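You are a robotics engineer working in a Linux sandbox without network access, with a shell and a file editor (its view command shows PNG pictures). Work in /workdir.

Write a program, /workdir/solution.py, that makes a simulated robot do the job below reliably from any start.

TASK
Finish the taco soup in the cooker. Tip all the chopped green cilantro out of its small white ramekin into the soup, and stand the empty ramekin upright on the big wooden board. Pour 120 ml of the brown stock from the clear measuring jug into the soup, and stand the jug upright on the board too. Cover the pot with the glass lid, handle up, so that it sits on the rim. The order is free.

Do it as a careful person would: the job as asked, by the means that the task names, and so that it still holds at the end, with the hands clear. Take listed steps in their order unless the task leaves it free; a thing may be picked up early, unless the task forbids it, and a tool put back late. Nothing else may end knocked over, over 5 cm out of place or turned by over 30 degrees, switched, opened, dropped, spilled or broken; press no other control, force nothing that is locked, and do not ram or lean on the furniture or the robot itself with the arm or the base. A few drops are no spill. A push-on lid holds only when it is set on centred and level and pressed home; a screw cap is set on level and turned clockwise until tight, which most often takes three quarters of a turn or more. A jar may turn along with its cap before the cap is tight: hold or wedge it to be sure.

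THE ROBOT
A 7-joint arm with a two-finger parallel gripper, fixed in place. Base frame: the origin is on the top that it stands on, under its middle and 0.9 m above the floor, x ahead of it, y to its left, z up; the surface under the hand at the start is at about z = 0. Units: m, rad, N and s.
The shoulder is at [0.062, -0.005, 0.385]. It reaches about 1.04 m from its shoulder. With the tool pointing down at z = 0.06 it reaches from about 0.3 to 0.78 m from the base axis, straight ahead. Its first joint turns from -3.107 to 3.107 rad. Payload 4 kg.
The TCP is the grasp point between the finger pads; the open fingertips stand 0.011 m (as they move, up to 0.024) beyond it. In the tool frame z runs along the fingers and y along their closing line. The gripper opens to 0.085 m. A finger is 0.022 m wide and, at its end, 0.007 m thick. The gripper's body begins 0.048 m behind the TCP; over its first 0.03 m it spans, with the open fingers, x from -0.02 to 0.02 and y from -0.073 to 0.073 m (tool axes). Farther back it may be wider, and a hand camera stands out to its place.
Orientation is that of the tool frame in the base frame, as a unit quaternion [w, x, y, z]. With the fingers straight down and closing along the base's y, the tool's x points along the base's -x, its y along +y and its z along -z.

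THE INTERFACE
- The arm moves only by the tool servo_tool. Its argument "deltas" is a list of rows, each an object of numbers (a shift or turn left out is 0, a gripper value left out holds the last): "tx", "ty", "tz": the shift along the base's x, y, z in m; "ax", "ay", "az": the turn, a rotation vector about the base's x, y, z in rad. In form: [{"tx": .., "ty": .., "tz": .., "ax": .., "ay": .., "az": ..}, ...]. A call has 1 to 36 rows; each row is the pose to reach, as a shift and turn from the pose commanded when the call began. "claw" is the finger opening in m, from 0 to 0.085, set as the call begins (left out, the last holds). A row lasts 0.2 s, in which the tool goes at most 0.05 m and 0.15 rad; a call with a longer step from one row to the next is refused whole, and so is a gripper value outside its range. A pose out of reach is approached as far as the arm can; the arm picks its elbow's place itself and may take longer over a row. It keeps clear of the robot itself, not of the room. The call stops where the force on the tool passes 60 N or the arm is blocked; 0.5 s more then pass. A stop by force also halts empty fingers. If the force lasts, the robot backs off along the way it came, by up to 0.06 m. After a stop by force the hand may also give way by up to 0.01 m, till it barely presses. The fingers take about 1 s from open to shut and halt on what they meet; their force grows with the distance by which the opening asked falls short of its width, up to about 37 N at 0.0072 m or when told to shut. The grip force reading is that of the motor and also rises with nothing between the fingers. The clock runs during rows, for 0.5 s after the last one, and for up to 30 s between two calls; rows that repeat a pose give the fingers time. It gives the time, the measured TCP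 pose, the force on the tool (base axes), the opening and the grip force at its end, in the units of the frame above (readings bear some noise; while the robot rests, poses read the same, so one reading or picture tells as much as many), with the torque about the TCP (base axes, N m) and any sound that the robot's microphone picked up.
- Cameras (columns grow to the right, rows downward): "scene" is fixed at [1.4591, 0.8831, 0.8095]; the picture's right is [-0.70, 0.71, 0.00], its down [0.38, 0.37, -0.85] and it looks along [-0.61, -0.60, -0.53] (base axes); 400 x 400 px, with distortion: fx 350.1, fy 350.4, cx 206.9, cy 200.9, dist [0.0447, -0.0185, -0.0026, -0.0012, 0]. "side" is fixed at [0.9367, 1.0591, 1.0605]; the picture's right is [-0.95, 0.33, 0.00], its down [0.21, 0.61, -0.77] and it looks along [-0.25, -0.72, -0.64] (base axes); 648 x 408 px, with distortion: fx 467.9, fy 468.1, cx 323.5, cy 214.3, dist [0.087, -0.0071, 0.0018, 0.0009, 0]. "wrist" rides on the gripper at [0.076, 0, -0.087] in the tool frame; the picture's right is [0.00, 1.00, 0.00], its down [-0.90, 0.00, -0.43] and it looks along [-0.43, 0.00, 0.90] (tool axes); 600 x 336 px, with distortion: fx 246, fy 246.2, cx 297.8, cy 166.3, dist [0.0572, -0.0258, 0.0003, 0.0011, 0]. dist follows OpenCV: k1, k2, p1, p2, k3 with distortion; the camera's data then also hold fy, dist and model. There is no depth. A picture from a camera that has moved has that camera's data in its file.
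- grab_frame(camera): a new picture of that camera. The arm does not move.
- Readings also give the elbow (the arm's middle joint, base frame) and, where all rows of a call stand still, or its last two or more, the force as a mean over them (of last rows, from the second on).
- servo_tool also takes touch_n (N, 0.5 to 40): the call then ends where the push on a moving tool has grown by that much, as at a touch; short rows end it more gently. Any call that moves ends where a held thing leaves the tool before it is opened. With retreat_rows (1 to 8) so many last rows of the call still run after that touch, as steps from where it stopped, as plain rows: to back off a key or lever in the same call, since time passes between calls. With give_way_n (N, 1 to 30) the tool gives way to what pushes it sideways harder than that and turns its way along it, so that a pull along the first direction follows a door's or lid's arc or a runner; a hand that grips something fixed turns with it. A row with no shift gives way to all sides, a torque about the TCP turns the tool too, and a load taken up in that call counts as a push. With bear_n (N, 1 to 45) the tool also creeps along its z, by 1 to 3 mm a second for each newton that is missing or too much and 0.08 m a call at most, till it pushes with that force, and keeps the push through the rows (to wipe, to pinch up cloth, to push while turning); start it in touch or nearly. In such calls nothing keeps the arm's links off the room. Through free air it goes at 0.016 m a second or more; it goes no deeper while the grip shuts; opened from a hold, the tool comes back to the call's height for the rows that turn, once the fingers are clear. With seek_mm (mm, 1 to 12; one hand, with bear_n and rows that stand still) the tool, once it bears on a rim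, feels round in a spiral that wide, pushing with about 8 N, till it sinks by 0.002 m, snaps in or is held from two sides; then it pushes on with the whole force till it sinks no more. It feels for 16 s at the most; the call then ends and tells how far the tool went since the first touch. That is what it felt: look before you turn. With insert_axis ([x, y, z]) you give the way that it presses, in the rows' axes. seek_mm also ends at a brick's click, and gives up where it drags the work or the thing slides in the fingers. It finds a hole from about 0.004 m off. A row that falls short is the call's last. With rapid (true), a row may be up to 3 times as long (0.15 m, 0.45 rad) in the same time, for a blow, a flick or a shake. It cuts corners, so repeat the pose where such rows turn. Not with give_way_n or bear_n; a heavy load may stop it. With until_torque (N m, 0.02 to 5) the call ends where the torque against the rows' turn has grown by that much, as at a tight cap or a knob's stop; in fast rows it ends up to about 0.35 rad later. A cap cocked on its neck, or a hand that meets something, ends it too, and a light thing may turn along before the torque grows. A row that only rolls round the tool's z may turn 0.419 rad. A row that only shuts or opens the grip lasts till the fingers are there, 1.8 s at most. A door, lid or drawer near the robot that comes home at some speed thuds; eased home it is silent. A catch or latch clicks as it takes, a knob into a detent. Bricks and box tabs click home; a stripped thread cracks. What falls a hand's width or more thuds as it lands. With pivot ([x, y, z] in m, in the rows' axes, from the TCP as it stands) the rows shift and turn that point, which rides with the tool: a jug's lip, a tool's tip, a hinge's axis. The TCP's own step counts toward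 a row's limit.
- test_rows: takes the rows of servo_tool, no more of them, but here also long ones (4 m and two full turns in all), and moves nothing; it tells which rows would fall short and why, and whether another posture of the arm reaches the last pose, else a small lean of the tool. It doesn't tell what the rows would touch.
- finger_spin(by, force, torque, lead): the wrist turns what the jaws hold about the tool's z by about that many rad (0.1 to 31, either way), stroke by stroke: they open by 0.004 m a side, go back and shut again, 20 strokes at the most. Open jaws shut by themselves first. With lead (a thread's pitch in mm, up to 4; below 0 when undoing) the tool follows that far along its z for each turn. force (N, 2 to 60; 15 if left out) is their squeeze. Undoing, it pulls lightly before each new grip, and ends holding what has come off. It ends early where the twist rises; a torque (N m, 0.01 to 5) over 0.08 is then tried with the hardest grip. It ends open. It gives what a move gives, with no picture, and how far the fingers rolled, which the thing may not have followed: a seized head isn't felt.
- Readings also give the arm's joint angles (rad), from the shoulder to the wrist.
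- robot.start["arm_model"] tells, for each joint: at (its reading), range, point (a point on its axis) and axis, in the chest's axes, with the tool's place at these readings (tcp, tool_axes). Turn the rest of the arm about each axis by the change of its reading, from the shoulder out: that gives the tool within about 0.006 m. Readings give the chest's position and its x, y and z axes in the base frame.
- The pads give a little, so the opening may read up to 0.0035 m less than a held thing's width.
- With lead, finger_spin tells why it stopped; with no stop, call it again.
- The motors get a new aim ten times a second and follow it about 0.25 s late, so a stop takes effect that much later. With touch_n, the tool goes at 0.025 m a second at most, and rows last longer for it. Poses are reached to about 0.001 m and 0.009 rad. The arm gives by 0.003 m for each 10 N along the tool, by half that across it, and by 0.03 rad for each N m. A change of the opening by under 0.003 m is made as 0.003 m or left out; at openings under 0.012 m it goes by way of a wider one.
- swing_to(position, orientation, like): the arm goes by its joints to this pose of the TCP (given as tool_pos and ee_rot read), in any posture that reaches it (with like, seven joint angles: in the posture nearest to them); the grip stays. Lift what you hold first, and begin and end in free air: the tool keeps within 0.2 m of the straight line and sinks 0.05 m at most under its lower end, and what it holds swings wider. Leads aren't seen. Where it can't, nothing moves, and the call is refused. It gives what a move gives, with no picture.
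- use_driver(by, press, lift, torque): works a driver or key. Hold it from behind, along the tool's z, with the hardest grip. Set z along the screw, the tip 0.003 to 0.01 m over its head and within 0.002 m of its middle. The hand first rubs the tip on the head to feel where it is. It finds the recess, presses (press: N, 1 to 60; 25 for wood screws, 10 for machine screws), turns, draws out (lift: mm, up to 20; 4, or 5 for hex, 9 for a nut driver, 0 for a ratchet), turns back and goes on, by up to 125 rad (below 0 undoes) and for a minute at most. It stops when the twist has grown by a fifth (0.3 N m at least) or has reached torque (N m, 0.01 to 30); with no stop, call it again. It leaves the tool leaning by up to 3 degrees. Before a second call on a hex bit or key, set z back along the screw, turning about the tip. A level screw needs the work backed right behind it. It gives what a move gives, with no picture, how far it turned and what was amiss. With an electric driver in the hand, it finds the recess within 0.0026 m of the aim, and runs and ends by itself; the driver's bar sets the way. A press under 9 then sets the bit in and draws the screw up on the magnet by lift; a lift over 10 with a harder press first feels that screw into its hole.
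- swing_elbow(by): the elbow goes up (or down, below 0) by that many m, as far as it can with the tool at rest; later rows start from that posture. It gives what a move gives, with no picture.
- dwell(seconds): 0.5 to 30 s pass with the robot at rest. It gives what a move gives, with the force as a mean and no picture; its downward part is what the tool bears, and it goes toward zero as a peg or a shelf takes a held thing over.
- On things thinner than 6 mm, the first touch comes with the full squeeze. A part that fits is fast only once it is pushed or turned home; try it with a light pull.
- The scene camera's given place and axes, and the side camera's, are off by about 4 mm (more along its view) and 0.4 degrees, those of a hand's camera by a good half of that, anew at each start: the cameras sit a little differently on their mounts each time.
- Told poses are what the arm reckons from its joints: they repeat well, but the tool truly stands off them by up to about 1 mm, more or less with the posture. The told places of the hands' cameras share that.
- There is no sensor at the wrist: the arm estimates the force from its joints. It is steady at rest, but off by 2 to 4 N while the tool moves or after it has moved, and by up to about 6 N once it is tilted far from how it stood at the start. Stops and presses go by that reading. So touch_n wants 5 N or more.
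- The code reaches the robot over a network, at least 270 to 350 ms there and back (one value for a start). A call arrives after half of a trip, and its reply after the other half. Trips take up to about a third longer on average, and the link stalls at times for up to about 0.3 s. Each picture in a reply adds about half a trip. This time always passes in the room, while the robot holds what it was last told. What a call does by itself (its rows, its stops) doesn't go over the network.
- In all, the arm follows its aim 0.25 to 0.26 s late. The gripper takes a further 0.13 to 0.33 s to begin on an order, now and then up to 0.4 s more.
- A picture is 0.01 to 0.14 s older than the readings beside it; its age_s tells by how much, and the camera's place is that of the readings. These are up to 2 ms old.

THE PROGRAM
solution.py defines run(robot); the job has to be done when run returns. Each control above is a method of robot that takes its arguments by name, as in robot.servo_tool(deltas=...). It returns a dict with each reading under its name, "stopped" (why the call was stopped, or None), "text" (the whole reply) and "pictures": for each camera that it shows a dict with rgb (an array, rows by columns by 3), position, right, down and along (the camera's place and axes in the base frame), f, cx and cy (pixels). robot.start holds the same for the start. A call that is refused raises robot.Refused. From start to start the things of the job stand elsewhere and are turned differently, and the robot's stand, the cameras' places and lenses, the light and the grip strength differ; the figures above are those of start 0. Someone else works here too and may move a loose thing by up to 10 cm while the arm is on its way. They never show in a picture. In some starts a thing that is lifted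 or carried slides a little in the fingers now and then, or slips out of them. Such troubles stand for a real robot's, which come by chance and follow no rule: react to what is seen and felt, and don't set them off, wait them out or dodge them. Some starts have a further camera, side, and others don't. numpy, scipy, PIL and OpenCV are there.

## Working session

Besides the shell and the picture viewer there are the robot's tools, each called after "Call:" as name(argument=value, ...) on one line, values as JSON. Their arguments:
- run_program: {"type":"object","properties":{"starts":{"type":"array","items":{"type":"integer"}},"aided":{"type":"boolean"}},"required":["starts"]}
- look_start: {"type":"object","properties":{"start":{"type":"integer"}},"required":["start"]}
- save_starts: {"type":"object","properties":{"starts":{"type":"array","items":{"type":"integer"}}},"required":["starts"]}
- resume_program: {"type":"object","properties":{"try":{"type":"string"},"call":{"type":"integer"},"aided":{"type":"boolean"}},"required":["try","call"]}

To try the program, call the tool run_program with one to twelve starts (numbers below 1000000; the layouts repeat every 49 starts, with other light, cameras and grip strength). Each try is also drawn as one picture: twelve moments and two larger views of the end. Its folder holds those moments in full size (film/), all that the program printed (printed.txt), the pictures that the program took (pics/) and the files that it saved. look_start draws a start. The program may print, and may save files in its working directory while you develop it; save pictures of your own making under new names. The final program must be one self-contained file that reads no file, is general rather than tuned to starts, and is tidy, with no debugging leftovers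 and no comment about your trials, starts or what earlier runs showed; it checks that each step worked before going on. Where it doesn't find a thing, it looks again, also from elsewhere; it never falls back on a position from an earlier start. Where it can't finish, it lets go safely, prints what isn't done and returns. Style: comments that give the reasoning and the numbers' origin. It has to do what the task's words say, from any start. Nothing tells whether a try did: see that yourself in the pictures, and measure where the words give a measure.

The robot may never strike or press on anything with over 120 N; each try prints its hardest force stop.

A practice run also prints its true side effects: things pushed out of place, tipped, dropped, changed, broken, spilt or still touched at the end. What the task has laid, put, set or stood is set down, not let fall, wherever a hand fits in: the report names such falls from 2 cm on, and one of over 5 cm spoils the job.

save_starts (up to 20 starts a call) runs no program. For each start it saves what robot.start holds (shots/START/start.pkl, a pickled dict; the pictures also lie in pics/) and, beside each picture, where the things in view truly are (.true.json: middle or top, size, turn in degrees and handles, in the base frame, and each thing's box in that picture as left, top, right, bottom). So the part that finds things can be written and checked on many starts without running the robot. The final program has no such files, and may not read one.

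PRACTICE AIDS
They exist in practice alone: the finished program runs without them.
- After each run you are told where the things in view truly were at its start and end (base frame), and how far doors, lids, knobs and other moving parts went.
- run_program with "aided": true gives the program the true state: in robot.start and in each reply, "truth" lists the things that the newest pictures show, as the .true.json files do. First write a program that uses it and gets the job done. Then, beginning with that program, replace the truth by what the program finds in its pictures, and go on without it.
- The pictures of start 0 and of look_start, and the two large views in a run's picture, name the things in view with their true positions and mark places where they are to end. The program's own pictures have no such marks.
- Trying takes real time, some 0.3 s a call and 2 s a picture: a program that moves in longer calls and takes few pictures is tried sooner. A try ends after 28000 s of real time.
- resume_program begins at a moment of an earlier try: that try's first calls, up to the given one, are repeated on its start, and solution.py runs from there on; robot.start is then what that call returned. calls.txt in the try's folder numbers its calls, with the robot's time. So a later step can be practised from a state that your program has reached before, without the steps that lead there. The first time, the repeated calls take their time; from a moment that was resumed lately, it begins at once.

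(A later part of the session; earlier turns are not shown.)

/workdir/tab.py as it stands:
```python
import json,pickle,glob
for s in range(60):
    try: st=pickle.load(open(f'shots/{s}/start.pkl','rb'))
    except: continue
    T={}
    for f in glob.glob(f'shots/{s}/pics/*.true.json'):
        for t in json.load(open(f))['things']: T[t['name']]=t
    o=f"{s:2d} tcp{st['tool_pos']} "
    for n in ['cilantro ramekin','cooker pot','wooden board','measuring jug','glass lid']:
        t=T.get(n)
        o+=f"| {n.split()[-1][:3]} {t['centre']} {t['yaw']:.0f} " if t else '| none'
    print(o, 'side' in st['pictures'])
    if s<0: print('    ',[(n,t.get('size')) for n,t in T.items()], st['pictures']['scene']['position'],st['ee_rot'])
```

```bash
cd /workdir; mkdir -p v; cat > sheet.py <<'E'
import sys,pickle,numpy as np,cv2
def sheet(starts,out):
    rows=[]
    for s in starts:
        st=pickle.load(open(f'shots/{s}/start.pkl','rb'))['pictures']
        ims=[]
        for c in ['scene','side','wrist']:
            im=st[c]['rgb'][:,:,::-1]
            p=np.zeros((410,im.shape[1],3),np.uint8); p[:min(410,im.shape[0])]=im[:410]; ims.append(p)
        r=np.hstack(ims).copy(); cv2.putText(r,str(s),(5,25),0,0.9,(0,255,255),2)
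        rows.append(r)
    w=max(r.shape[1] for r in rows)
    cv2.imwrite(out,np.vstack([np.pad(r,((0,0),(0,w-r.shape[1]),(0,0))) for r in rows]))
sheet([int(a) for a in sys.argv[2:]],sys.argv[1])
E
python3 sheet.py v/a.png 1 2 3; python3 sheet.py v/b.png 25 26 29
python3 - <<'E'
import pickle,numpy as np
np.set_printoptions(precision=3,suppress=True)
for s in range(0,60,3):
    st=pickle.load(open(f'/workdir/shots/{s}/start.pkl','rb'))
    p=st['pictures']
    print(s,[(c,p[c]['rgb'].shape[:2],p[c]['f'],p[c]['position']) for c in p], st['chest position'], st['arm_model']['point'][0])
E
```

```text
0 [('scene', (400, 400), 350.1, array([1.459, 0.883, 0.809])), ('wrist', (336, 600), 246.0, array([0.308, 0.198, 0.639])), ('side', (408, 648), 467.9, array([0.937, 1.059, 1.06 ]))] [-0.0002, 0.0, 0.3849] [0.06, 0.0, -0.1283]
3 [('scene', (400, 400), 351.2, array([ 0.329, -1.268,  0.603])), ('wrist', (336, 600), 246.0, array([0.285, 0.109, 0.595])), ('side', (408, 648), 342.5, array([1.402, 0.08 , 1.004]))] [0.0002, -0.0, 0.3846] [0.06, 0.0, -0.1283]
6 [('scene', (400, 400), 268.7, array([0.855, 1.185, 0.636])), ('wrist', (336, 600), 246.0, array([0.252, 0.269, 0.622])), ('side', (408, 648), 385.9, array([ 1.521, -0.402,  0.976]))] [0.0, -0.0001, 0.3849] [0.06, 0.0, -0.1283]
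9 [('scene', (400, 400), 343.7, array([-0.574,  0.809,  0.477])), ('wrist', (336, 600), 246.0, array([ 0.3  , -0.025,  0.648])), ('side', (408, 648), 393.6, array([-0.325,  0.733,  1.036]))] [0.0, -0.0001, 0.3846] [0.06, 0.0, -0.1283]
12 [('scene', (400, 400), 277.5, array([0.055, 1.178, 0.546])), ('wrist', (336, 600), 246.0, array([0.399, 0.176, 0.552])), ('side', (408, 648), 451.3, array([ 1.373, -0.388,  1.158]))] [-0.0, 0.0, 0.3848] [0.06, 0.0, -0.1283]
15 [('scene', (400, 400), 303.7, array([ 0.834, -0.83 ,  0.611])), ('wrist', (336, 600), 246.0, array([0.171, 0.285, 0.643])), ('side', (408, 648), 401.6, array([0.962, 0.763, 1.219]))] [-0.0001, 0.0002, 0.3848] [0.06, 0.0, -0.1283]
18 [('scene', (400, 400), 390.3, array([ 1.582, -0.018,  0.487])), ('wrist', (336, 600), 246.0, array([0.157, 0.296, 0.596])), ('side', (408, 648), 512.2, array([0.598, 0.975, 1.259]))] [0.0001, 0.0001, 0.3849] [0.06, 0.0, -0.1283]
21 [('scene', (400, 400), 331.1, array([ 0.826, -0.675,  0.706])), ('wrist', (336, 600), 246.0, array([0.301, 0.197, 0.55 ])), ('side', (408, 648), 387.5, array([0.957, 0.809, 1.024]))] [0.0001, 0.0, 0.3848] [0.06, 0.0, -0.1283]
24 [('scene', (400, 400), 275.0, array([0.147, 1.222, 0.48 ])), ('wrist', (336, 600), 246.0, array([ 0.331, -0.154,  0.559])), ('side', (408, 648), 381.8, array([0.181, 0.694, 1.277]))] [0.0001, -0.0, 0.3848] [0.06, 0.0, -0.1283]
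27 [('scene', (400, 400), 459.1, array([1.428, 1.371, 0.527])), ('wrist', (336, 600), 246.0, array([ 0.289, -0.092,  0.648])), ('side', (408, 648), 349.0, array([1.39 , 0.097, 0.958]))] [0.0, 0.0001, 0.3848] [0.06, 0.0, -0.1283]
30 [('scene', (400, 400), 267.0, array([0.96 , 1.204, 0.716])), ('wrist', (336, 600), 246.0, array([0.292, 0.083, 0.604])), ('side', (408, 648), 307.7, array([1.398, 0.249, 1.244]))] [-0.0001, 0.0001, 0.3848] [0.06, 0.0, -0.1283]
33 [('scene', (400, 400), 391.1, array([ 1.77 , -0.271,  0.587])), ('wrist', (336, 600), 246.0, array([0.364, 0.138, 0.572])), ('side', (408, 648), 310.8, array([1.312, 0.454, 1.238]))] [0.0001, 0.0001, 0.3848] [0.06, 0.0, -0.1283]
36 [('scene', (400, 400), 303.4, array([ 0.84 , -0.739,  0.665])), ('wrist', (336, 600), 246.0, array([0.134, 0.313, 0.611])), ('side', (408, 648), 462.3, array([0.795, 0.93 , 1.152]))] [0.0001, 0.0003, 0.3847] [0.06, 0.0, -0.1283]
39 [('scene', (400, 400), 271.7, array([ 0.418, -0.882,  0.573])), ('wrist', (336, 600), 246.0, array([0.291, 0.276, 0.605])), ('side', (408, 648), 508.4, array([1.182, 0.911, 0.909]))] [-0.0, 0.0002, 0.3849] [0.06, 0.0, -0.1283]
42 [('scene', (400, 400), 335.8, array([ 1.085, -0.582,  0.646])), ('wrist', (336, 600), 246.0, array([0.285, 0.111, 0.617])), ('side', (408, 648), 440.0, array([0.992, 0.906, 0.99 ]))] [-0.0, 0.0001, 0.3848] [0.06, 0.0, -0.1283]
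45 [('scene', (400, 400), 329.2, array([1.702, 0.469, 0.762])), ('wrist', (336, 600), 246.0, array([ 0.301, -0.011,  0.596])), ('side', (408, 648), 451.3, array([0.378, 1.104, 0.94 ]))] [-0.0, 0.0, 0.3848] [0.06, 0.0, -0.1283]
48 [('scene', (400, 400), 303.8, array([-0.308,  0.981,  0.66 ])), ('wrist', (336, 600), 246.0, array([0.285, 0.342, 0.551])), ('side', (408, 648), 378.3, array([0.677, 0.874, 1.131]))] [0.0001, -0.0, 0.3848] [0.06, 0.0, -0.1283]
51 [('scene', (400, 400), 321.4, array([ 1.635, -0.553,  0.556])), ('wrist', (336, 600), 246.0, array([0.208, 0.31 , 0.56 ])), ('side', (408, 648), 307.7, array([1.486, 0.361, 1.143]))] [-0.0001, -0.0001, 0.3848] [0.06, 0.0, -0.1283]
54 [('scene', (400, 400), 349.8, array([1.554, 0.297, 0.755])), ('wrist', (336, 600), 246.0, array([0.135, 0.311, 0.549])), ('side', (408, 648), 409.4, array([ 1.023, -0.251,  1.235]))] [0.0002, -0.0001, 0.3848] [0.06, 0.0, -0.1283]
57 [('scene', (400, 400), 320.0, array([ 0.863, -0.817,  0.579])), ('wrist', (336, 600), 246.0, array([0.123, 0.32 , 0.621])), ('side', (408, 648), 523.5, array([ 1.395, -0.641,  1.089]))] [-0.0001, 0.0, 0.3848] [0.06, 0.0, -0.1283]
```

View /workdir/v/a.png

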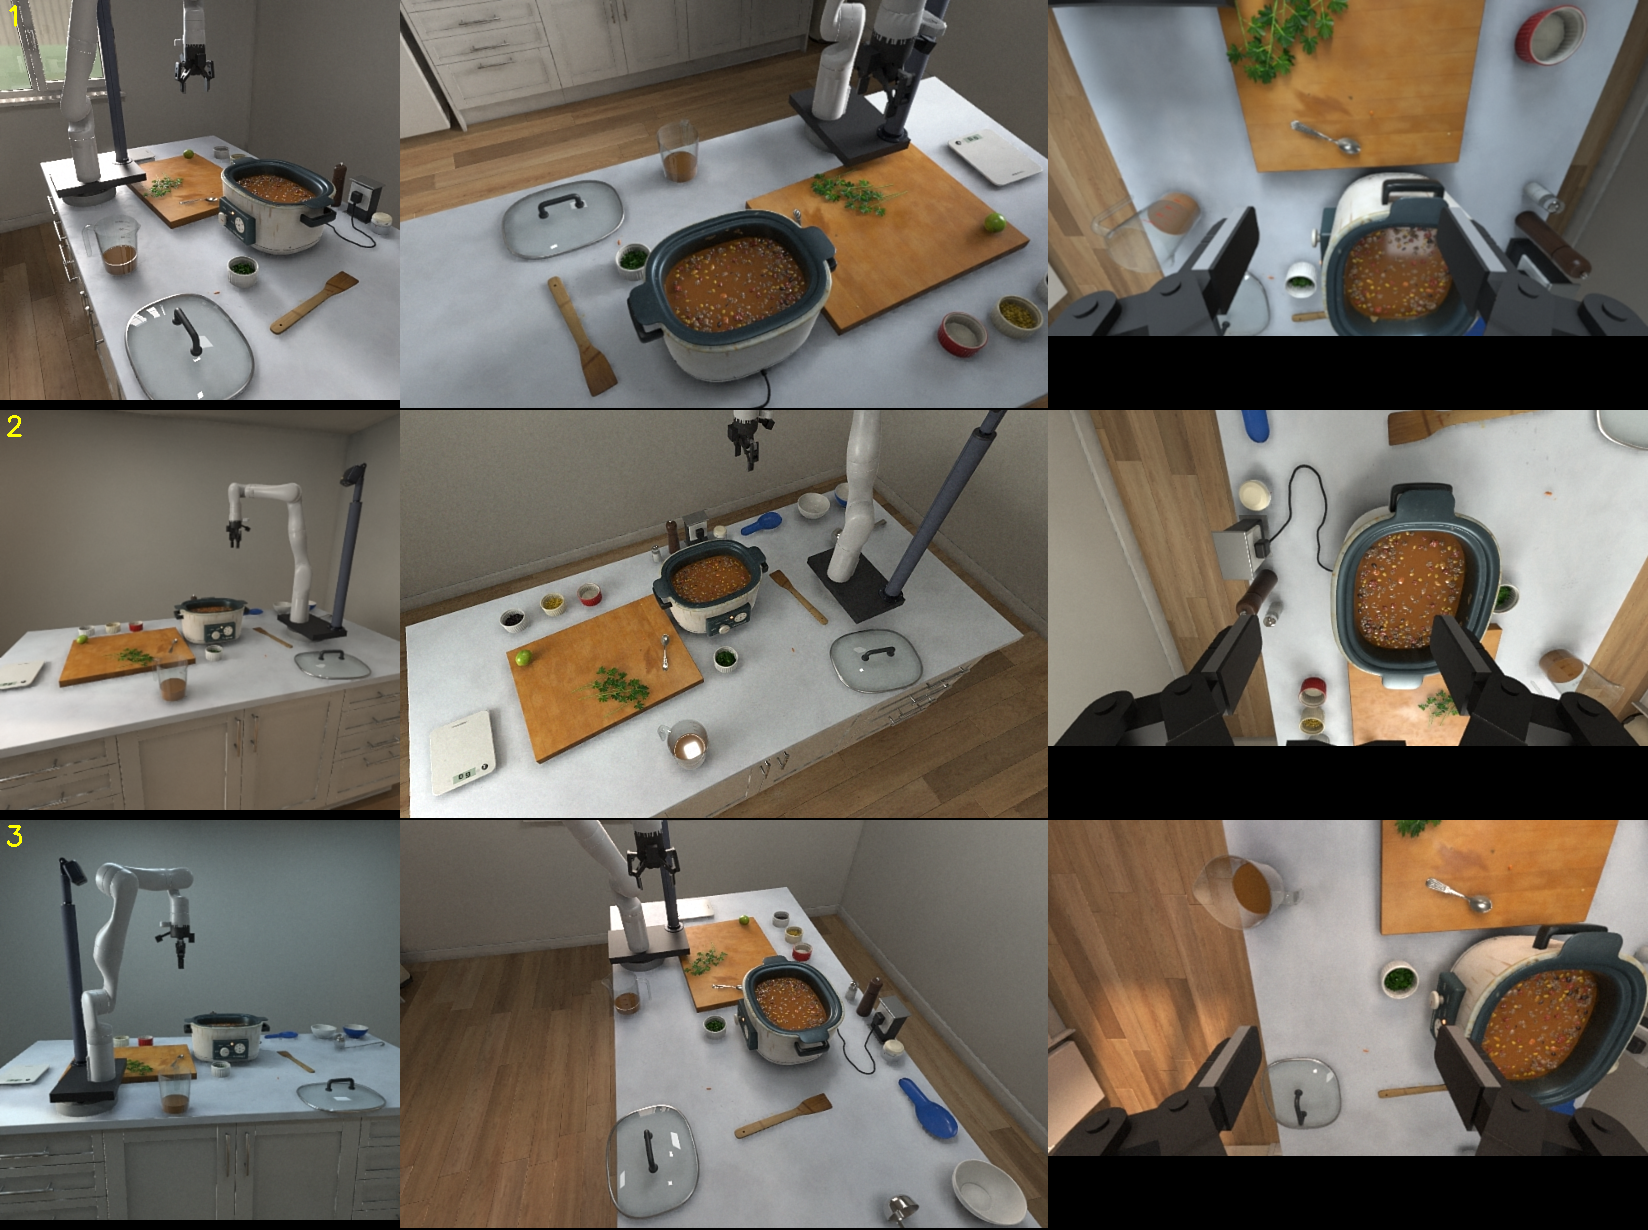

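View /workdir/v/b.png

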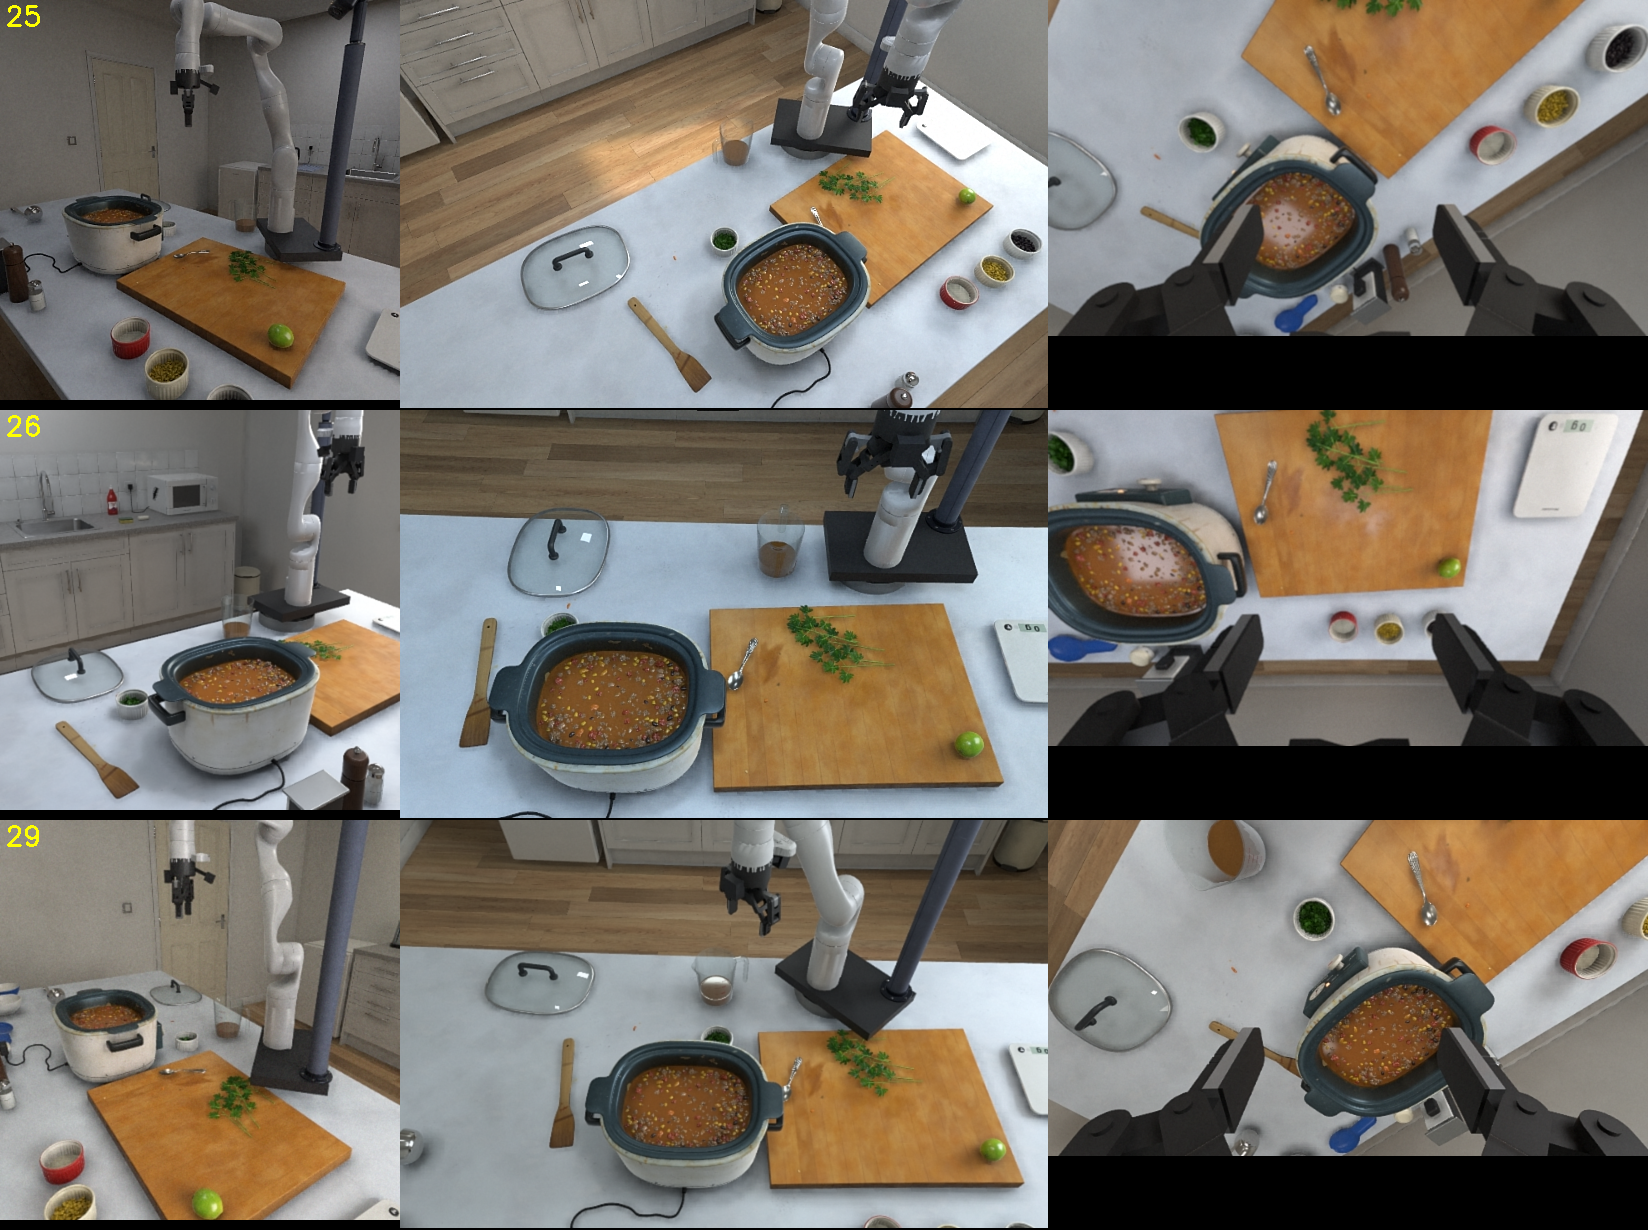

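```bash
cd /workdir
cat > solution.py <<'E'
import numpy as np, pickle, time
from scipy.spatial.transform import Rotation as Rot
def quat2R(q): return Rot.from_quat([q[1],q[2],q[3],q[0]]).as_matrix()
def R2quat(R):
    q=Rot.from_matrix(R).as_quat(); return [float(q[3]),float(q[0]),float(q[1]),float(q[2])]
CAMP=np.array([0.076,0,-0.087]); CAMR=np.array([[0,1,0],[-0.903,0,-0.4296],[-0.4296,0,0.903]]).T
def look_pose(target,az,el,dist):
    d=np.array([np.cos(el)*np.cos(az),np.cos(el)*np.sin(az),-np.sin(el)])
    right=np.array([np.sin(az),-np.cos(az),0]); down=np.cross(d,right)
    Rc=np.c_[right,down,d]; R=Rc@np.linalg.inv(CAMR)
    u,_,v=np.linalg.svd(R); R=u@v
    return np.array(target)-d*dist-R@CAMP,R
def run(robot):
    s=robot.start
    print(s.keys()); print([m for m in dir(robot) if not m.startswith('_')])
    T={t['name']:t for t in s['truth']} if isinstance(s['truth'],list) else None
    print(s['truth'])
    r=robot.servo_tool(deltas=[{'tz':0.01}]); print(r.keys(), r['text'], list(r['pictures']))
    print(robot.test_rows(deltas=[{'tx':0.3},{'tx':0.7}]))
    out=[]
    def view(name,tg,az,el,d):
        p,R=look_pose(tg,np.radians(az),np.radians(el),d)
        try:
            r=robot.swing_to(position=[float(x) for x in p],orientation=R2quat(R))
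        except robot.Refused as e:
            print(name,'refused',e); return
        print(name,p,r['text'])
        g=robot.grab_frame(camera='wrist'); out.append((name,g))
    j=T['measuring jug']['centre']; 
    view('hi',[0.5,0.1,0],0,80,0.6)
    view('jugtop',j,0,88,0.35)
    view('jug60',j,-30,65,0.3)
    view('jug45',j,-60,45,0.3)
    view('jugtop',j,0,88,0.45)
    view('ram',T['cilantro ramekin']['centre'],0,80,0.3)
    view('pot',[0.6,0.5,0.19],30,88,0.4)
    view('lid',T['glass lid']['centre'],0,55,0.4)
    print(g['text'], g.keys())
    pickle.dump(out,open('out.pkl','wb'))
E
```

```text
(no output)
```

Call:
run_program(starts=[9], aided=true)

```text
start 9: the program crashed; ended at 51 s after 18 calls; force stops 0; side effects: none; picture: runs/004_start9/film.png
truly, at the start (base frame, m): cilantro ramekin middle [0.514, 0.19, 0.023], turned -107.0 degrees; cooker pot middle [0.6, 0.5, 0.14], turned 0.0 degrees; wooden board middle [0.123, 0.393, 0.016], turned 3.0 degrees; measuring jug middle [0.512, 0.018, 0.073], turned -153.0 degrees; glass lid middle [0.9, 0.02, 0.04], turned 0.0 degrees; cooker pot rim top [0.6, 0.5, 0.193], turned 0.0 degrees
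truly, at the end (base frame, m): cilantro ramekin middle [0.514, 0.19, 0.023], turned -107.0 degrees; cooker pot middle [0.6, 0.5, 0.14], turned 0.0 degrees; wooden board middle [0.123, 0.393, 0.016], turned 3.0 degrees; measuring jug middle [0.512, 0.018, 0.073], turned -153.0 degrees; glass lid middle [0.9, 0.02, 0.04], turned 0.0 degrees; cooker pot rim top [0.6, 0.5, 0.193], turned 0.0 degrees; cooker dial middle [0.567, 0.319, 0.082], turned to 180.0 degrees (shut 0.0, open 180.0)
truly, parts that move: cooker dial turns from 0 (shut) to 180 (open) degrees: 180 at the start, 180 to 180 on the way, 180 at the end; thermometer needle turns from -115 (shut) to 115 (open) degrees: -0 at the start, -0.5 to -0 on the way, -0.5 at the end
 [[1.0, 0.0, 0.0], [0.0, 1.0, 0.0], [0.0, 0.0, 1.0]]
jug45 [0.43420383 0.15274692 0.18439344] time: 22.8
tool_pos: [0.4336, 0.1528, 0.1845]
ee_rot: [0.289, 0.707, -0.408, 0.5]
wrist_force: [-1.4, -0.7, 3.5]
wrist_torque: [0.5, 0.19, 0.11]
width: 0.085
finger_force: 0.2
joint angles: [1.047, 1.07, -0.014, 1.761, -2.168, -1.407, 0.265]
elbow: [0.2489, 0.317, 0.5871]
chest position: [0.0, -0.0001, 0.3846]
chest axes: [[1.0, 0.0, 0.0], [0.0, 1.0, 0.0], [0.0, 0.0, 1.0]]
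jugtop [0.46894218 0.018      0.41049036] time: 29.6
tool_pos: [0.469, 0.0178, 0.4103]
ee_rot: [-0.001, 0.971, 0.002, 0.238]
wrist_force: [0.2, -1.4, 2.0]
wrist_torque: [0.21, 0.11, -0.1]
width: 0.085
finger_force: 0.0
joint angles: [-0.902, 0.995, -2.159, 2.0, -1.88, -1.646, 1.854]
elbow: [0.265, -0.2841, 0.6181]
chest position: [0.0, -0.0001, 0.3846]
chest axes: [[1.0, 0.0, 0.0], [0.0, 1.0, 0.0], [0.0, 0.0, 1.0]]
ram [0.45043887 0.19       0.20349227] time: 34.8
tool_pos: [0.4507, 0.1901, 0.2034]
ee_rot: [0.001, 0.953, 0.001, 0.304]
wrist_force: [1.7, 0.0, 1.4]
wrist_torque: [0.16, 0.15, -0.18]
width: 0.085
finger_force: 0.0
joint angles: [0.246, 0.59, -0.649, 2.356, -1.281, -0.773, 0.674]
elbow: [0.286, 0.0498, 0.737]
chest position: [0.0, -0.0001, 0.3846]
chest axes: [[1.0, 0.0, 0.0], [0.0, 1.0, 0.0], [0.0, 0.0, 1.0]]
pot [0.56422203 0.47934358 0.47752082] time: 41.9
tool_pos: [0.5647, 0.4797, 0.4771]
ee_rot: [-0.061, 0.939, 0.252, 0.228]
wrist_force: [0.5, -1.1, 1.6]
wrist_torque: [0.07, 0.04, -0.13]
width: 0.085
finger_force: 0.1
joint angles: [0.894, 0.623, 0.18, 0.869, 0.01, 1.194, -0.251]
elbow: [0.219, 0.189, 0.7261]
chest position: [0.0, -0.0001, 0.3846]
chest axes: [[1.0, 0.0, 0.0], [0.0, 1.0, 0.0], [0.0, 0.0, 1.0]]
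lid [0.70875708 0.02       0.25863466] time: 50.8
tool_pos: [0.7082, 0.0201, 0.2589]
ee_rot: [-0.001, 0.863, 0.0, 0.505]
wrist_force: [-0.2, 0.5, 0.5]
wrist_torque: [0.02, 0.17, -0.37]
width: 0.085
finger_force: 0.2
joint angles: [0.792, 1.065, 1.183, 2.117, -2.576, 0.965, 1.93]
elbow: [0.3271, 0.257, 0.5838]
chest position: [0.0, -0.0001, 0.3846]
chest axes: [[1.0, 0.0, 0.0], [0.0, 1.0, 0.0], [0.0, 0.0, 1.0]]
Traceback (most recent call last):
  File "solution.py", line 38, in run
    print(g['text'], g.keys())
          ^
NameError: name 'g' is not defined
```

```bash
cd /workdir; ls -R runs/004_start9; head -c 5000 runs/004_start9/printed.txt; cat runs/004_start9/calls.txt
```

```text
runs/004_start9:
calls.txt
film
film.png
pics
printed.txt
solution.py

runs/004_start9/film:
00_0s.png
01_10s.png
02_10s.png
03_19s.png
04_30s.png
05_30s.png
06_35s.png
07_35s.png
08_42s.png
09_51s.png
10_51s.png
11_51s.png

runs/004_start9/pics:
000_scene.json
000_scene.png
000_side.json
000_side.png
000_wrist.json
000_wrist.png
005_wrist.json
005_wrist.png
007_wrist.json
007_wrist.png
010_wrist.json
010_wrist.png
012_wrist.json
012_wrist.png
015_wrist.json
015_wrist.png
018_wrist.json
018_wrist.png
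021_wrist.json
021_wrist.png
024_wrist.json
024_wrist.png
dict_keys(['stopped', 'text', 'time', 'tool_pos', 'ee_rot', 'wrist_force', 'wrist_torque', 'width', 'finger_force', 'joint angles', 'elbow', 'chest position', 'chest axes', 'truth', 'pictures', 'arm_model'])
['Refused', 'start']
[{'name': 'cilantro ramekin', 'centre': [0.514, 0.19, 0.023], 'size': [0.09, 0.088, 0.046], 'yaw': -107.0, 'tilt': 0, 'foot_top_z': [0.0, 0.046]}, {'name': 'cooker pot', 'centre': [0.6, 0.5, 0.14], 'size': [0.438, 0.301, 0.12], 'yaw': 0.0, 'tilt': 0, 'foot_top_z': [0.08, 0.2], 'handles': [[0.397, 0.504, 0.198], [0.803, 0.504, 0.198]]}, {'name': 'wooden board', 'centre': [0.123, 0.393, 0.016], 'size': [0.58, 0.445, 0.032], 'yaw': 3.0, 'tilt': 0, 'foot_top_z': [0.0, 0.032]}, {'name': 'measuring jug', 'centre': [0.512, 0.018, 0.073], 'size': [0.173, 0.12, 0.145], 'yaw': -153.0, 'tilt': 0, 'foot_top_z': [0.0, 0.145], 'handles': [[0.44, -0.018, 0.08]]}, {'name': 'glass lid', 'centre': [0.9, 0.02, 0.04], 'size': [0.32, 0.257, 0.081], 'yaw': 0.0, 'tilt': 0, 'foot_top_z': [0.0, 0.081], 'handles': [[0.9, 0.02, 0.07]]}, {'name': 'cooker pot rim', 'top': [0.6, 0.5, 0.193], 'size': [0.008, 0.008], 'yaw': 0.0}]
dict_keys(['stopped', 'text', 'time', 'tool_pos', 'ee_rot', 'wrist_force', 'wrist_torque', 'width', 'finger_force', 'joint angles', 'elbow', "joints allow a turn about the tool's z of", 'chest position', 'chest axes', 'truth', 'pictures']) time: 0.9
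tool_pos: [0.3754, -0.0265, 0.571]
ee_rot: [0.0, 0.001, 1.0, 0.0]
wrist_force: [0.7, -0.7, -1.6]
wrist_torque: [0.07, 0.03, -0.25]
width: 0.085
finger_force: 0.1
joint angles: [1.834, -0.431, 1.25, 1.33, 0.435, 1.922, 2.683]
elbow: [0.114, -0.1621, 0.77]
joints allow a turn about the tool's z of: [6.283, -0.524]
chest position: [0.0, -0.0001, 0.3846]
chest axes: [[1.0, 0.0, 0.0], [0.0, 1.0, 0.0], [0.0, 0.0, 1.0]] []
{'stopped': None, 'text': 'would fall short: row 1, 2 (row 1: joint 6, 7 at its end (1 is at the shoulder); short by 0.101 m and 0.0 rad; no clear posture reaches the last pose from here)', 'would fall short': 'row 1, 2 (row 1: joint 6, 7 at its end (1 is at the shoulder); short by 0.101 m and 0.0 rad; no clear posture reaches the last pose from here)', 'truth': [{'name': 'cilantro ramekin', 'centre': [0.514, 0.19, 0.023], 'size': [0.09, 0.088, 0.046], 'yaw': -107.0, 'tilt': 0, 'foot_top_z': [0.0, 0.046]}, {'name': 'cooker pot', 'centre': [0.6, 0.5, 0.14], 'size': [0.438, 0.301, 0.12], 'yaw': 0.0, 'tilt': 0, 'foot_top_z': [0.08, 0.2], 'handles': [[0.397, 0.504, 0.198], [0.803, 0.504, 0.198]]}, {'name': 'wooden board', 'centre': [0.123, 0.393, 0.016], 'size': [0.58, 0.445, 0.032], 'yaw': 3.0, 'tilt': 0, 'foot_top_z': [0.0, 0.032]}, {'name': 'measuring jug', 'centre': [0.512, 0.018, 0.073], 'size': [0.173, 0.12, 0.145], 'yaw': -153.0, 'tilt': 0, 'foot_top_z': [0.0, 0.145], 'handles': [[0.44, -0.018, 0.08]]}, {'name': 'glass lid', 'centre': [0.9, 0.02, 0.04], 'size': [0.32, 0.257, 0.081], 'yaw': 0.0, 'tilt': 0, 'foot_top_z': [0.0, 0.081], 'handles': [[0.9, 0.02, 0.07]]}, {'name': 'cooker pot rim', 'top': [0.6, 0.5, 0.193], 'size': [0.008, 0.008], 'yaw': 0.0}], 'pictures': {}}
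hi [0.38434441 0.1        0.4759346 ] time: 10.3
tool_pos: [0.3844, 0.0998, 0.4759]
ee_rot: [0.001, 0.953, 0.0, 0.303]
wrist_force: [-0.2, -0.7, 3.6]
wrist_torque: [0.01, 0.24, -0.02]
width: 0.085
finger_force: 0.1
joint angles: [-0.358, -0.412, -0.552, 2.054, -0.11, 0.836, -0.173]
elbow: [-0.1031, 0.0541, 0.7689]
chest position: [0.0, -0.0001, 0.3846]
chest axes: [[1.0, 0.0, 0.0], [0.0, 1.0, 0.0], [0.0, 0.0, 1.0]]
jugtop [0.47243213 0.018      0.31055127] time: 13.2
tool_pos: [0.4723, 0.0181, 0.3103]
ee_rot: [0.001, 0.971, -0.002, 0.238]
wrist_force: [0.0, -1.4, 2.3]
wrist_torque: [0.31, 0.18, -0.05]
width: 0.085
finger_force: 0.1
joint angles: [-0.112, 0.112, -0.194, 2.227, 0.182, 0.332, -0.237]
elbow: [0.105, -0.0107, 0.8029]
chest position: [0.0, -0.0001, 0.3846]
chest axes: [[1.0, 0.0, 0.0], [0.0, 1.0, 0.0], [0.0, 0.0, 1.0]]
jug60 [0.41837384 0.07205509 0.23089131] time: 19.3
tool_pos: [0.4186, 0.0723, 0.2309]
ee_rot: [0.109, 0.873, -0.235, 0.412]
wrist_force: [-0.8, 0.2, 1.4]
wrist_torque: [0.17, 0.04, -0.05]
width: 0.085
finger_force: 0.0
joint angles: [1.091, 0.565, 0.258, 2.525, -1.44, -0.735, 0.056]
elbow: [0.1699, 0.1981, 0.739]
chest position: [0.0, -0.0001, 0.3846]
chest axes: [[1.0, 0.0, 0.0], [0.0, 1.0, 0.0], [0.0, 0.0, 1.0]]
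jug45 [0.43420383 0.15274692 0.18439344] time: 22.8
tool_pos: [0.4336, 0.1528, 0.1845]
ee_rot: [0.289, 0.707, -0.408, 0.5]
wrist_force: [-1.4, -0.7, 3.5]
wrist_torque: [0.5, 0.19, 0.11]
width: 0.085
finger_force: 0.2
joint angles: [1.047, 1.07, -0.014, 1.761, -2.168, -1.407, 0.265]
elbow: [0.2489, 0.317, 0.5871]
chest position: [0.0, -0.0001, 0.3846]
chest axes: [[1.0, 0.0, 0.0], [0.0, 1.0, 0.0], [0.0, 0.0, 1.0]]
jugtop [0.46894218 0.018      0.41049036] time: 29.6
tool_pos: [0.469, 0.0178, 0.4103]
ee_rot: [-0.001, 0.971, 0.002, 0.238]
wrist_force: [0.2, -1.4, 2.0]
wrist_torque: [0.21, 0.11, -0.1]
width: 0.085
finger_force: 0.1 0.9 s servo_tool
2 1.2 s test_rows
3 10.3 s swing_to
4 10.6 s grab_frame
5 13.2 s swing_to
6 13.5 s grab_frame
7 19.3 s swing_to
8 19.6 s grab_frame
9 22.8 s swing_to
10 23.0 s grab_frame
11 29.6 s swing_to
12 29.8 s grab_frame
13 34.8 s swing_to
14 35.1 s grab_frame
15 41.9 s swing_to
16 42.2 s grab_frame
17 50.8 s swing_to
18 51.0 s grab_frame
```

View /workdir/runs/004_start9/film.png

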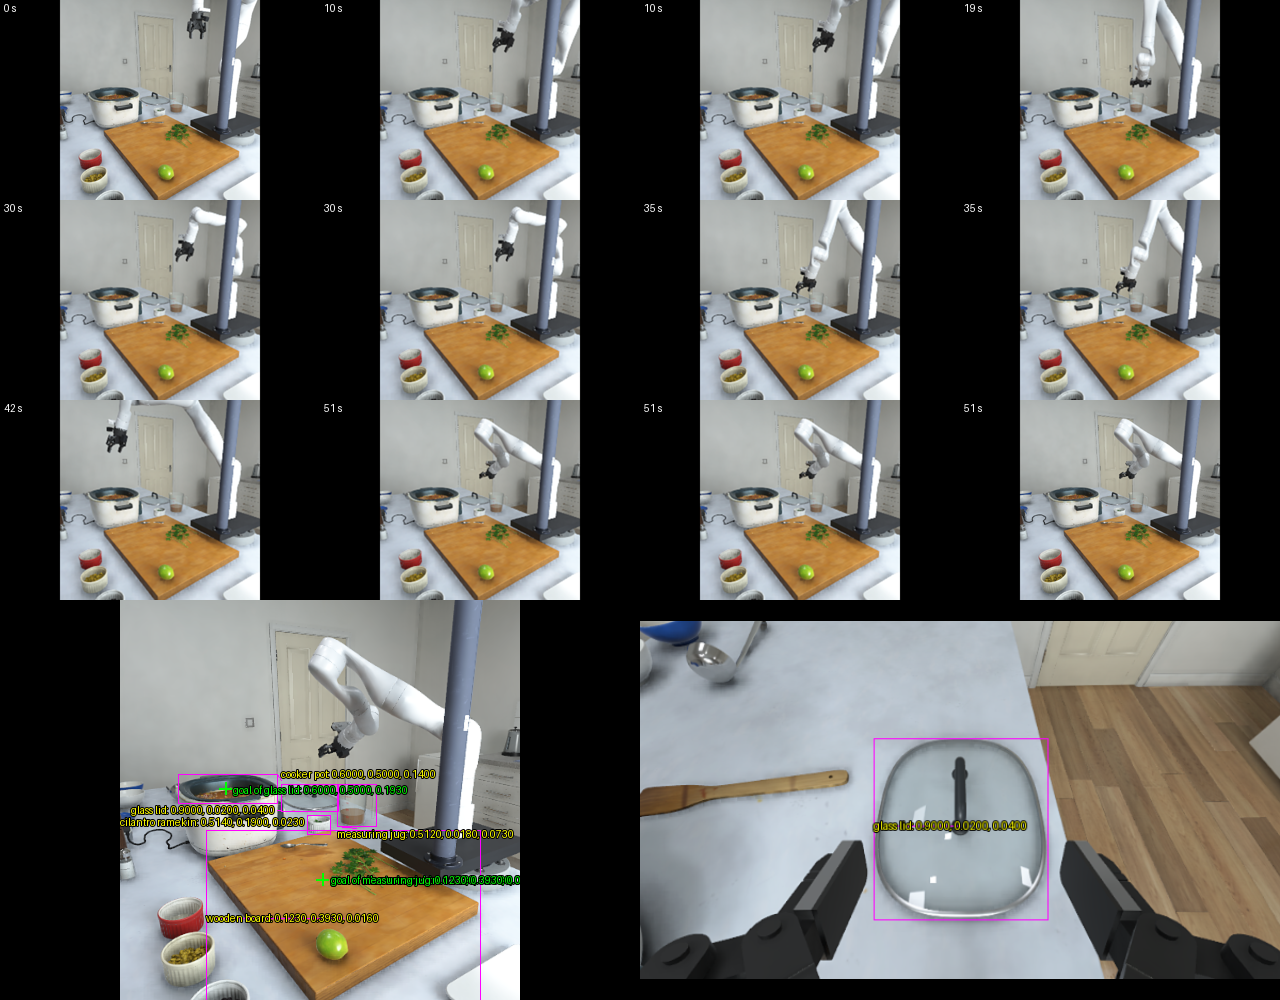

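```bash
cd /workdir; cat > mont.py <<'E'
import sys,cv2,numpy as np
# mont.py out cols scale files...
out,cols,sc=sys.argv[1],int(sys.argv[2]),float(sys.argv[3])
ims=[]
for f in sys.argv[4:]:
    im=cv2.imread(f); im=cv2.resize(im,None,fx=sc,fy=sc,interpolation=cv2.INTER_CUBIC if sc>1 else cv2.INTER_AREA)
    cv2.putText(im,f.split('/')[-1][:-4],(4,14),0,0.45,(0,255,255),1); ims.append(im)
h=max(i.shape[0] for i in ims); w=max(i.shape[1] for i in ims)
ims=[np.pad(i,((0,h-i.shape[0]),(0,w-i.shape[1]),(0,0))) for i in ims]
while len(ims)%cols: ims.append(ims[0]*0)
cv2.imwrite(out,np.vstack([np.hstack(ims[i:i+cols]) for i in range(0,len(ims),cols)]))
E
python3 mont.py v/a.png 2 1.4 runs/004_start9/pics/0{05,07,10,12,18,21}_wrist.png
```

```text
(no output)
```

View /workdir/v/a.png

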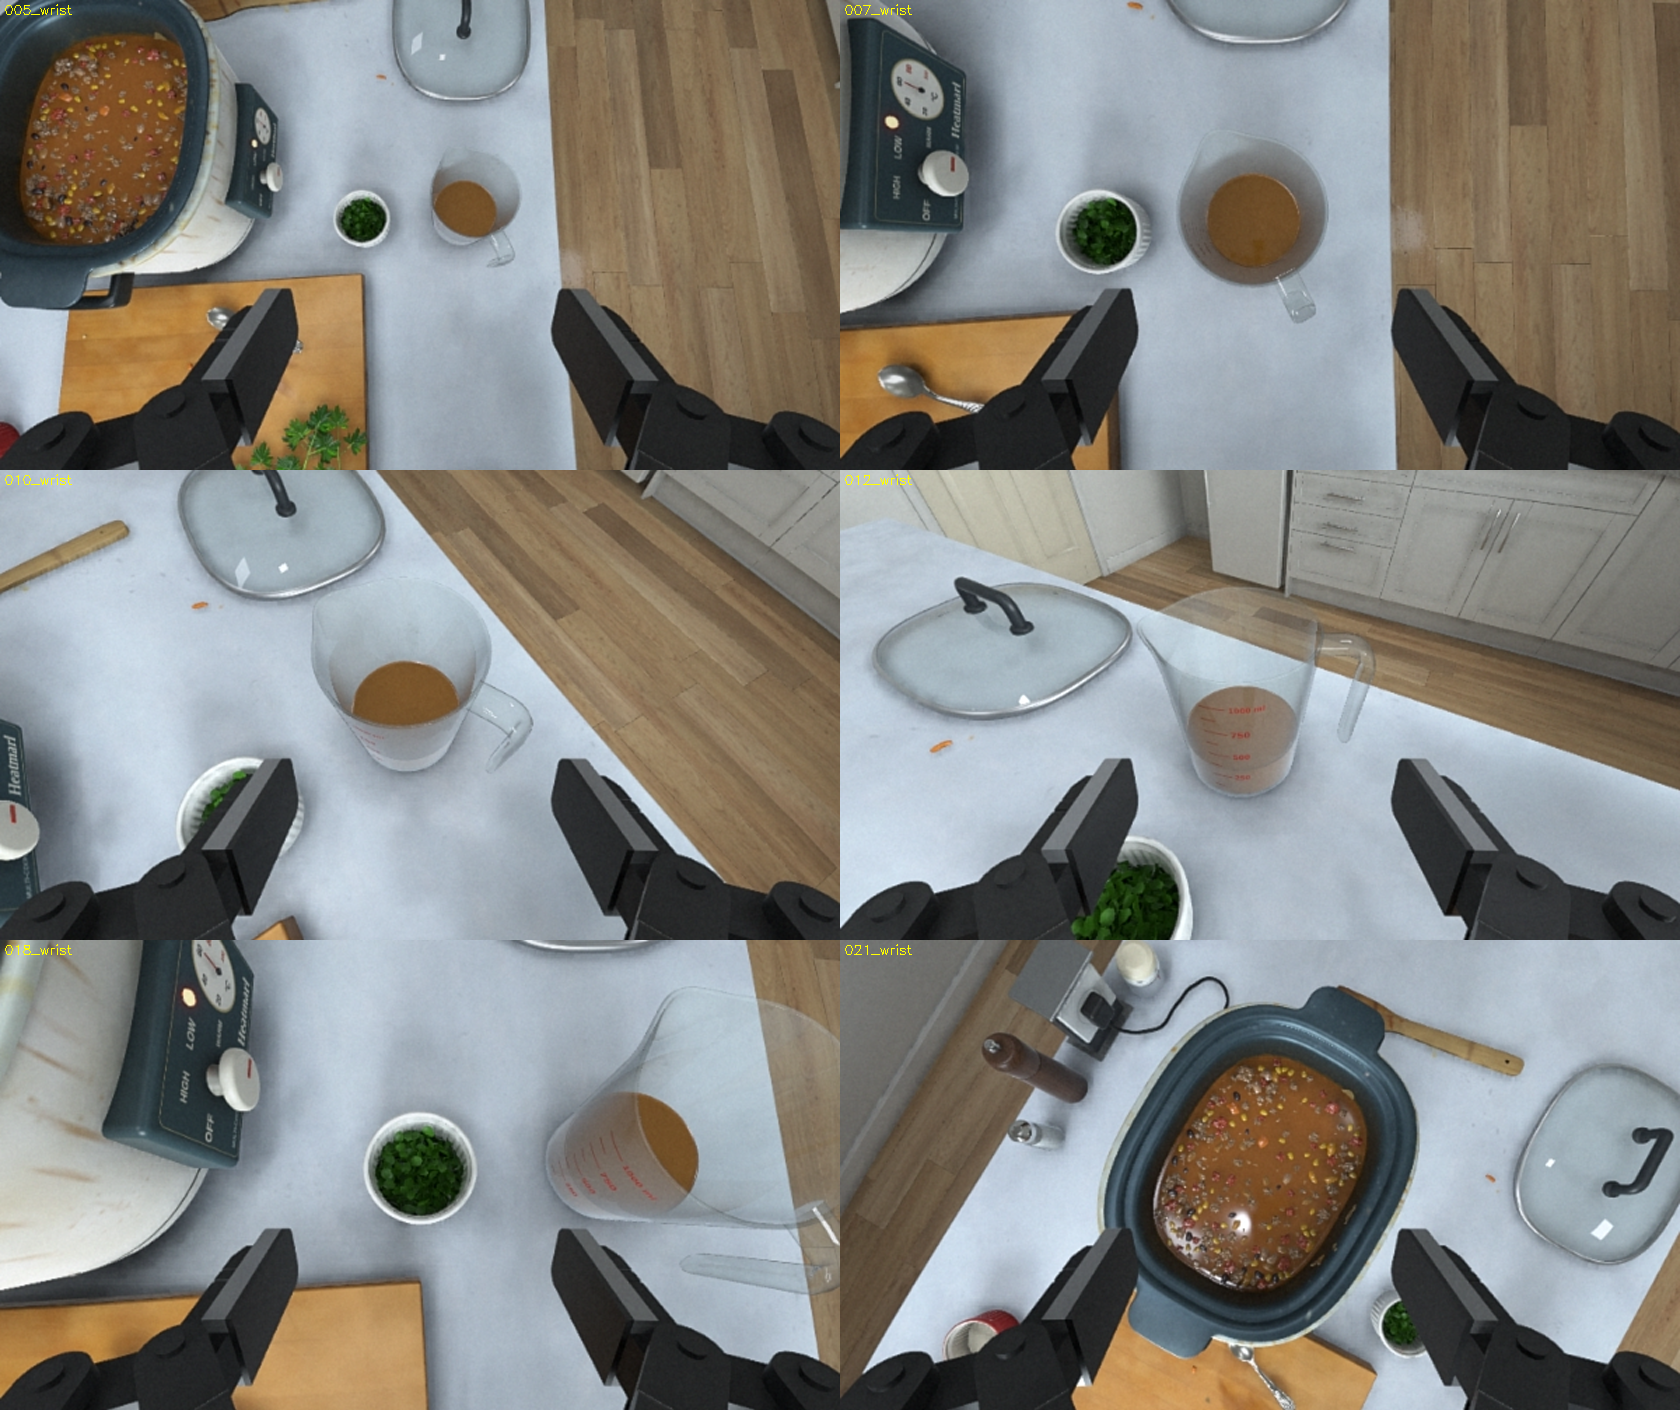

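```bash
cd /workdir; mkdir -p src; cat > src/dev0.py <<'E'
import numpy as np, pickle, time, cv2
from scipy.spatial.transform import Rotation as Rot
np.set_printoptions(precision=4,suppress=True,linewidth=160)
def quat2R(q): return Rot.from_quat([q[1],q[2],q[3],q[0]]).as_matrix()
def R2quat(R):
    q=Rot.from_matrix(R).as_quat(); return [float(q[3]),float(q[0]),float(q[1]),float(q[2])]
def rv(v): return Rot.from_rotvec(v).as_matrix()
def Rz(a): return rv([0,0,a])
CAMP=np.array([0.076,0,-0.087]); CAMR=np.array([[0,1,0],[-0.903,0,-0.4296],[-0.4296,0,0.903]]).T
def look_pose(target,az,el,dist):
    d=np.array([np.cos(el)*np.cos(az),np.cos(el)*np.sin(az),-np.sin(el)])
    right=np.array([np.sin(az),-np.cos(az),0]); down=np.cross(d,right)
    Rc=np.c_[right,down,d]; R=Rc@np.linalg.inv(CAMR)
    u,_,v=np.linalg.svd(R); R=u@v
    return np.array(target)-d*dist-R@CAMP,R
class Dev:
    def __init__(s,robot):
        s.r=robot; s.last=robot.start; s.p=np.array(robot.start['tool_pos']); s.R=quat2R(robot.start['ee_rot']); s.out=[]
        s.T={t['name']:t for t in robot.start.get('truth',[])}
    def upd(s,r):
        s.last=r
        for t in r.get('truth',[]): s.T[t['name']]=t
        return r
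    def say(s,n):
        r=s.last; print(n,'t',r['time'],r['tool_pos'],'F',r['wrist_force'],r['wrist_torque'],'w',r['width'],r['finger_force'],r['joint angles'],r['stopped'],r.get('sound',''))
    def swing(s,p,R,like=None):
        try:
            k={} if like is None else dict(like=[float(x) for x in like])
            s.upd(s.r.swing_to(position=[float(x) for x in p],orientation=R2quat(R),**k))
        except s.r.Refused as e:
            print('refused',e); return False
        s.p,s.R=np.array(p),R; return True
    def pic(s,name,cam='wrist'):
        g=s.upd(s.r.grab_frame(camera=cam)); s.out.append((name,g)); pickle.dump(s.out,open('out.pkl','wb')); return g['pictures'][cam]
    def view(s,name,tg,az,el,d):
        if s.swing(*look_pose(tg,np.radians(az),np.radians(el),d)): s.pic(name)
    def go(s,p,R=None,v=0.03,w=0.1,pivot=None,hold=0,**k):
        R=s.R if R is None else R; p=np.array(p,float)
        dr=Rot.from_matrix(R@s.R.T).as_rotvec(); n=int(max(1,np.ceil(np.linalg.norm(p-s.p)/v),np.ceil(np.linalg.norm(dr)/w)))
        pv=np.zeros(3) if pivot is None else np.array(pivot)
        P=[];a=s.p+s.R@pv;b=p+R@pv
        for i in range(1,n+1):
            u=i/n; Ri=rv(dr*u)@s.R; P.append((a+(b-a)*u-Ri@pv,Ri))
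        P+=[P[-1]]*hold
        for i in range(0,len(P),36):
            rows=[]
            for pi,Ri in P[i:i+36]:
                d=np.r_[pi-s.p,Rot.from_matrix(Ri@s.R.T).as_rotvec()]
                rows.append(dict(zip(['tx','ty','tz','ax','ay','az'],map(float,d))))
            r=s.upd(s.r.servo_tool(deltas=rows,**k)); s.p,s.R=P[i:i+36][-1]
            if r['stopped']:
                print('stopped',r['text']); s.p=np.array(r['tool_pos']); s.R=quat2R(r['ee_rot']); return False
        return True
    def claw(s,w,n=6): return s.go(s.p,claw=w,hold=n-1)
E
cat > src/t1.py <<'E'
def run(robot):
    d=Dev(robot); T=d.T
    j=np.array(T['measuring jug']['centre']); r=np.array(T['cilantro ramekin']['centre']); l=np.array(T['glass lid']['centre']); p=np.array(T['cooker pot rim']['top'])
    d.view('jug',j,0,88,0.3)
    d.view('jug',j,20,70,0.25)
    d.view('jug',j,30,50,0.27)
    d.view('jug',j,50,35,0.27)
    d.view('jug',j+[0,0,0.02],50,30,0.23)
    d.view('jug',j,0,88,0.4)
    d.view('ram',r,0,88,0.25)
    d.view('ram',r,30,55,0.25)
    d.view('ram',r,0,88,0.4)
    d.view('pot',p,40,88,0.35)
    d.view('pot',p,20,60,0.35)
    d.view('pot',p,70,60,0.35)
    d.view('lid',l,0,70,0.35)
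    d.view('lid',l,-20,45,0.3)
    d.view('lid',l,20,45,0.3)
    d.view('lid',l,0,88,0.3)
E
cat src/dev0.py src/t1.py > solution.py
```

```text
(no output)
```

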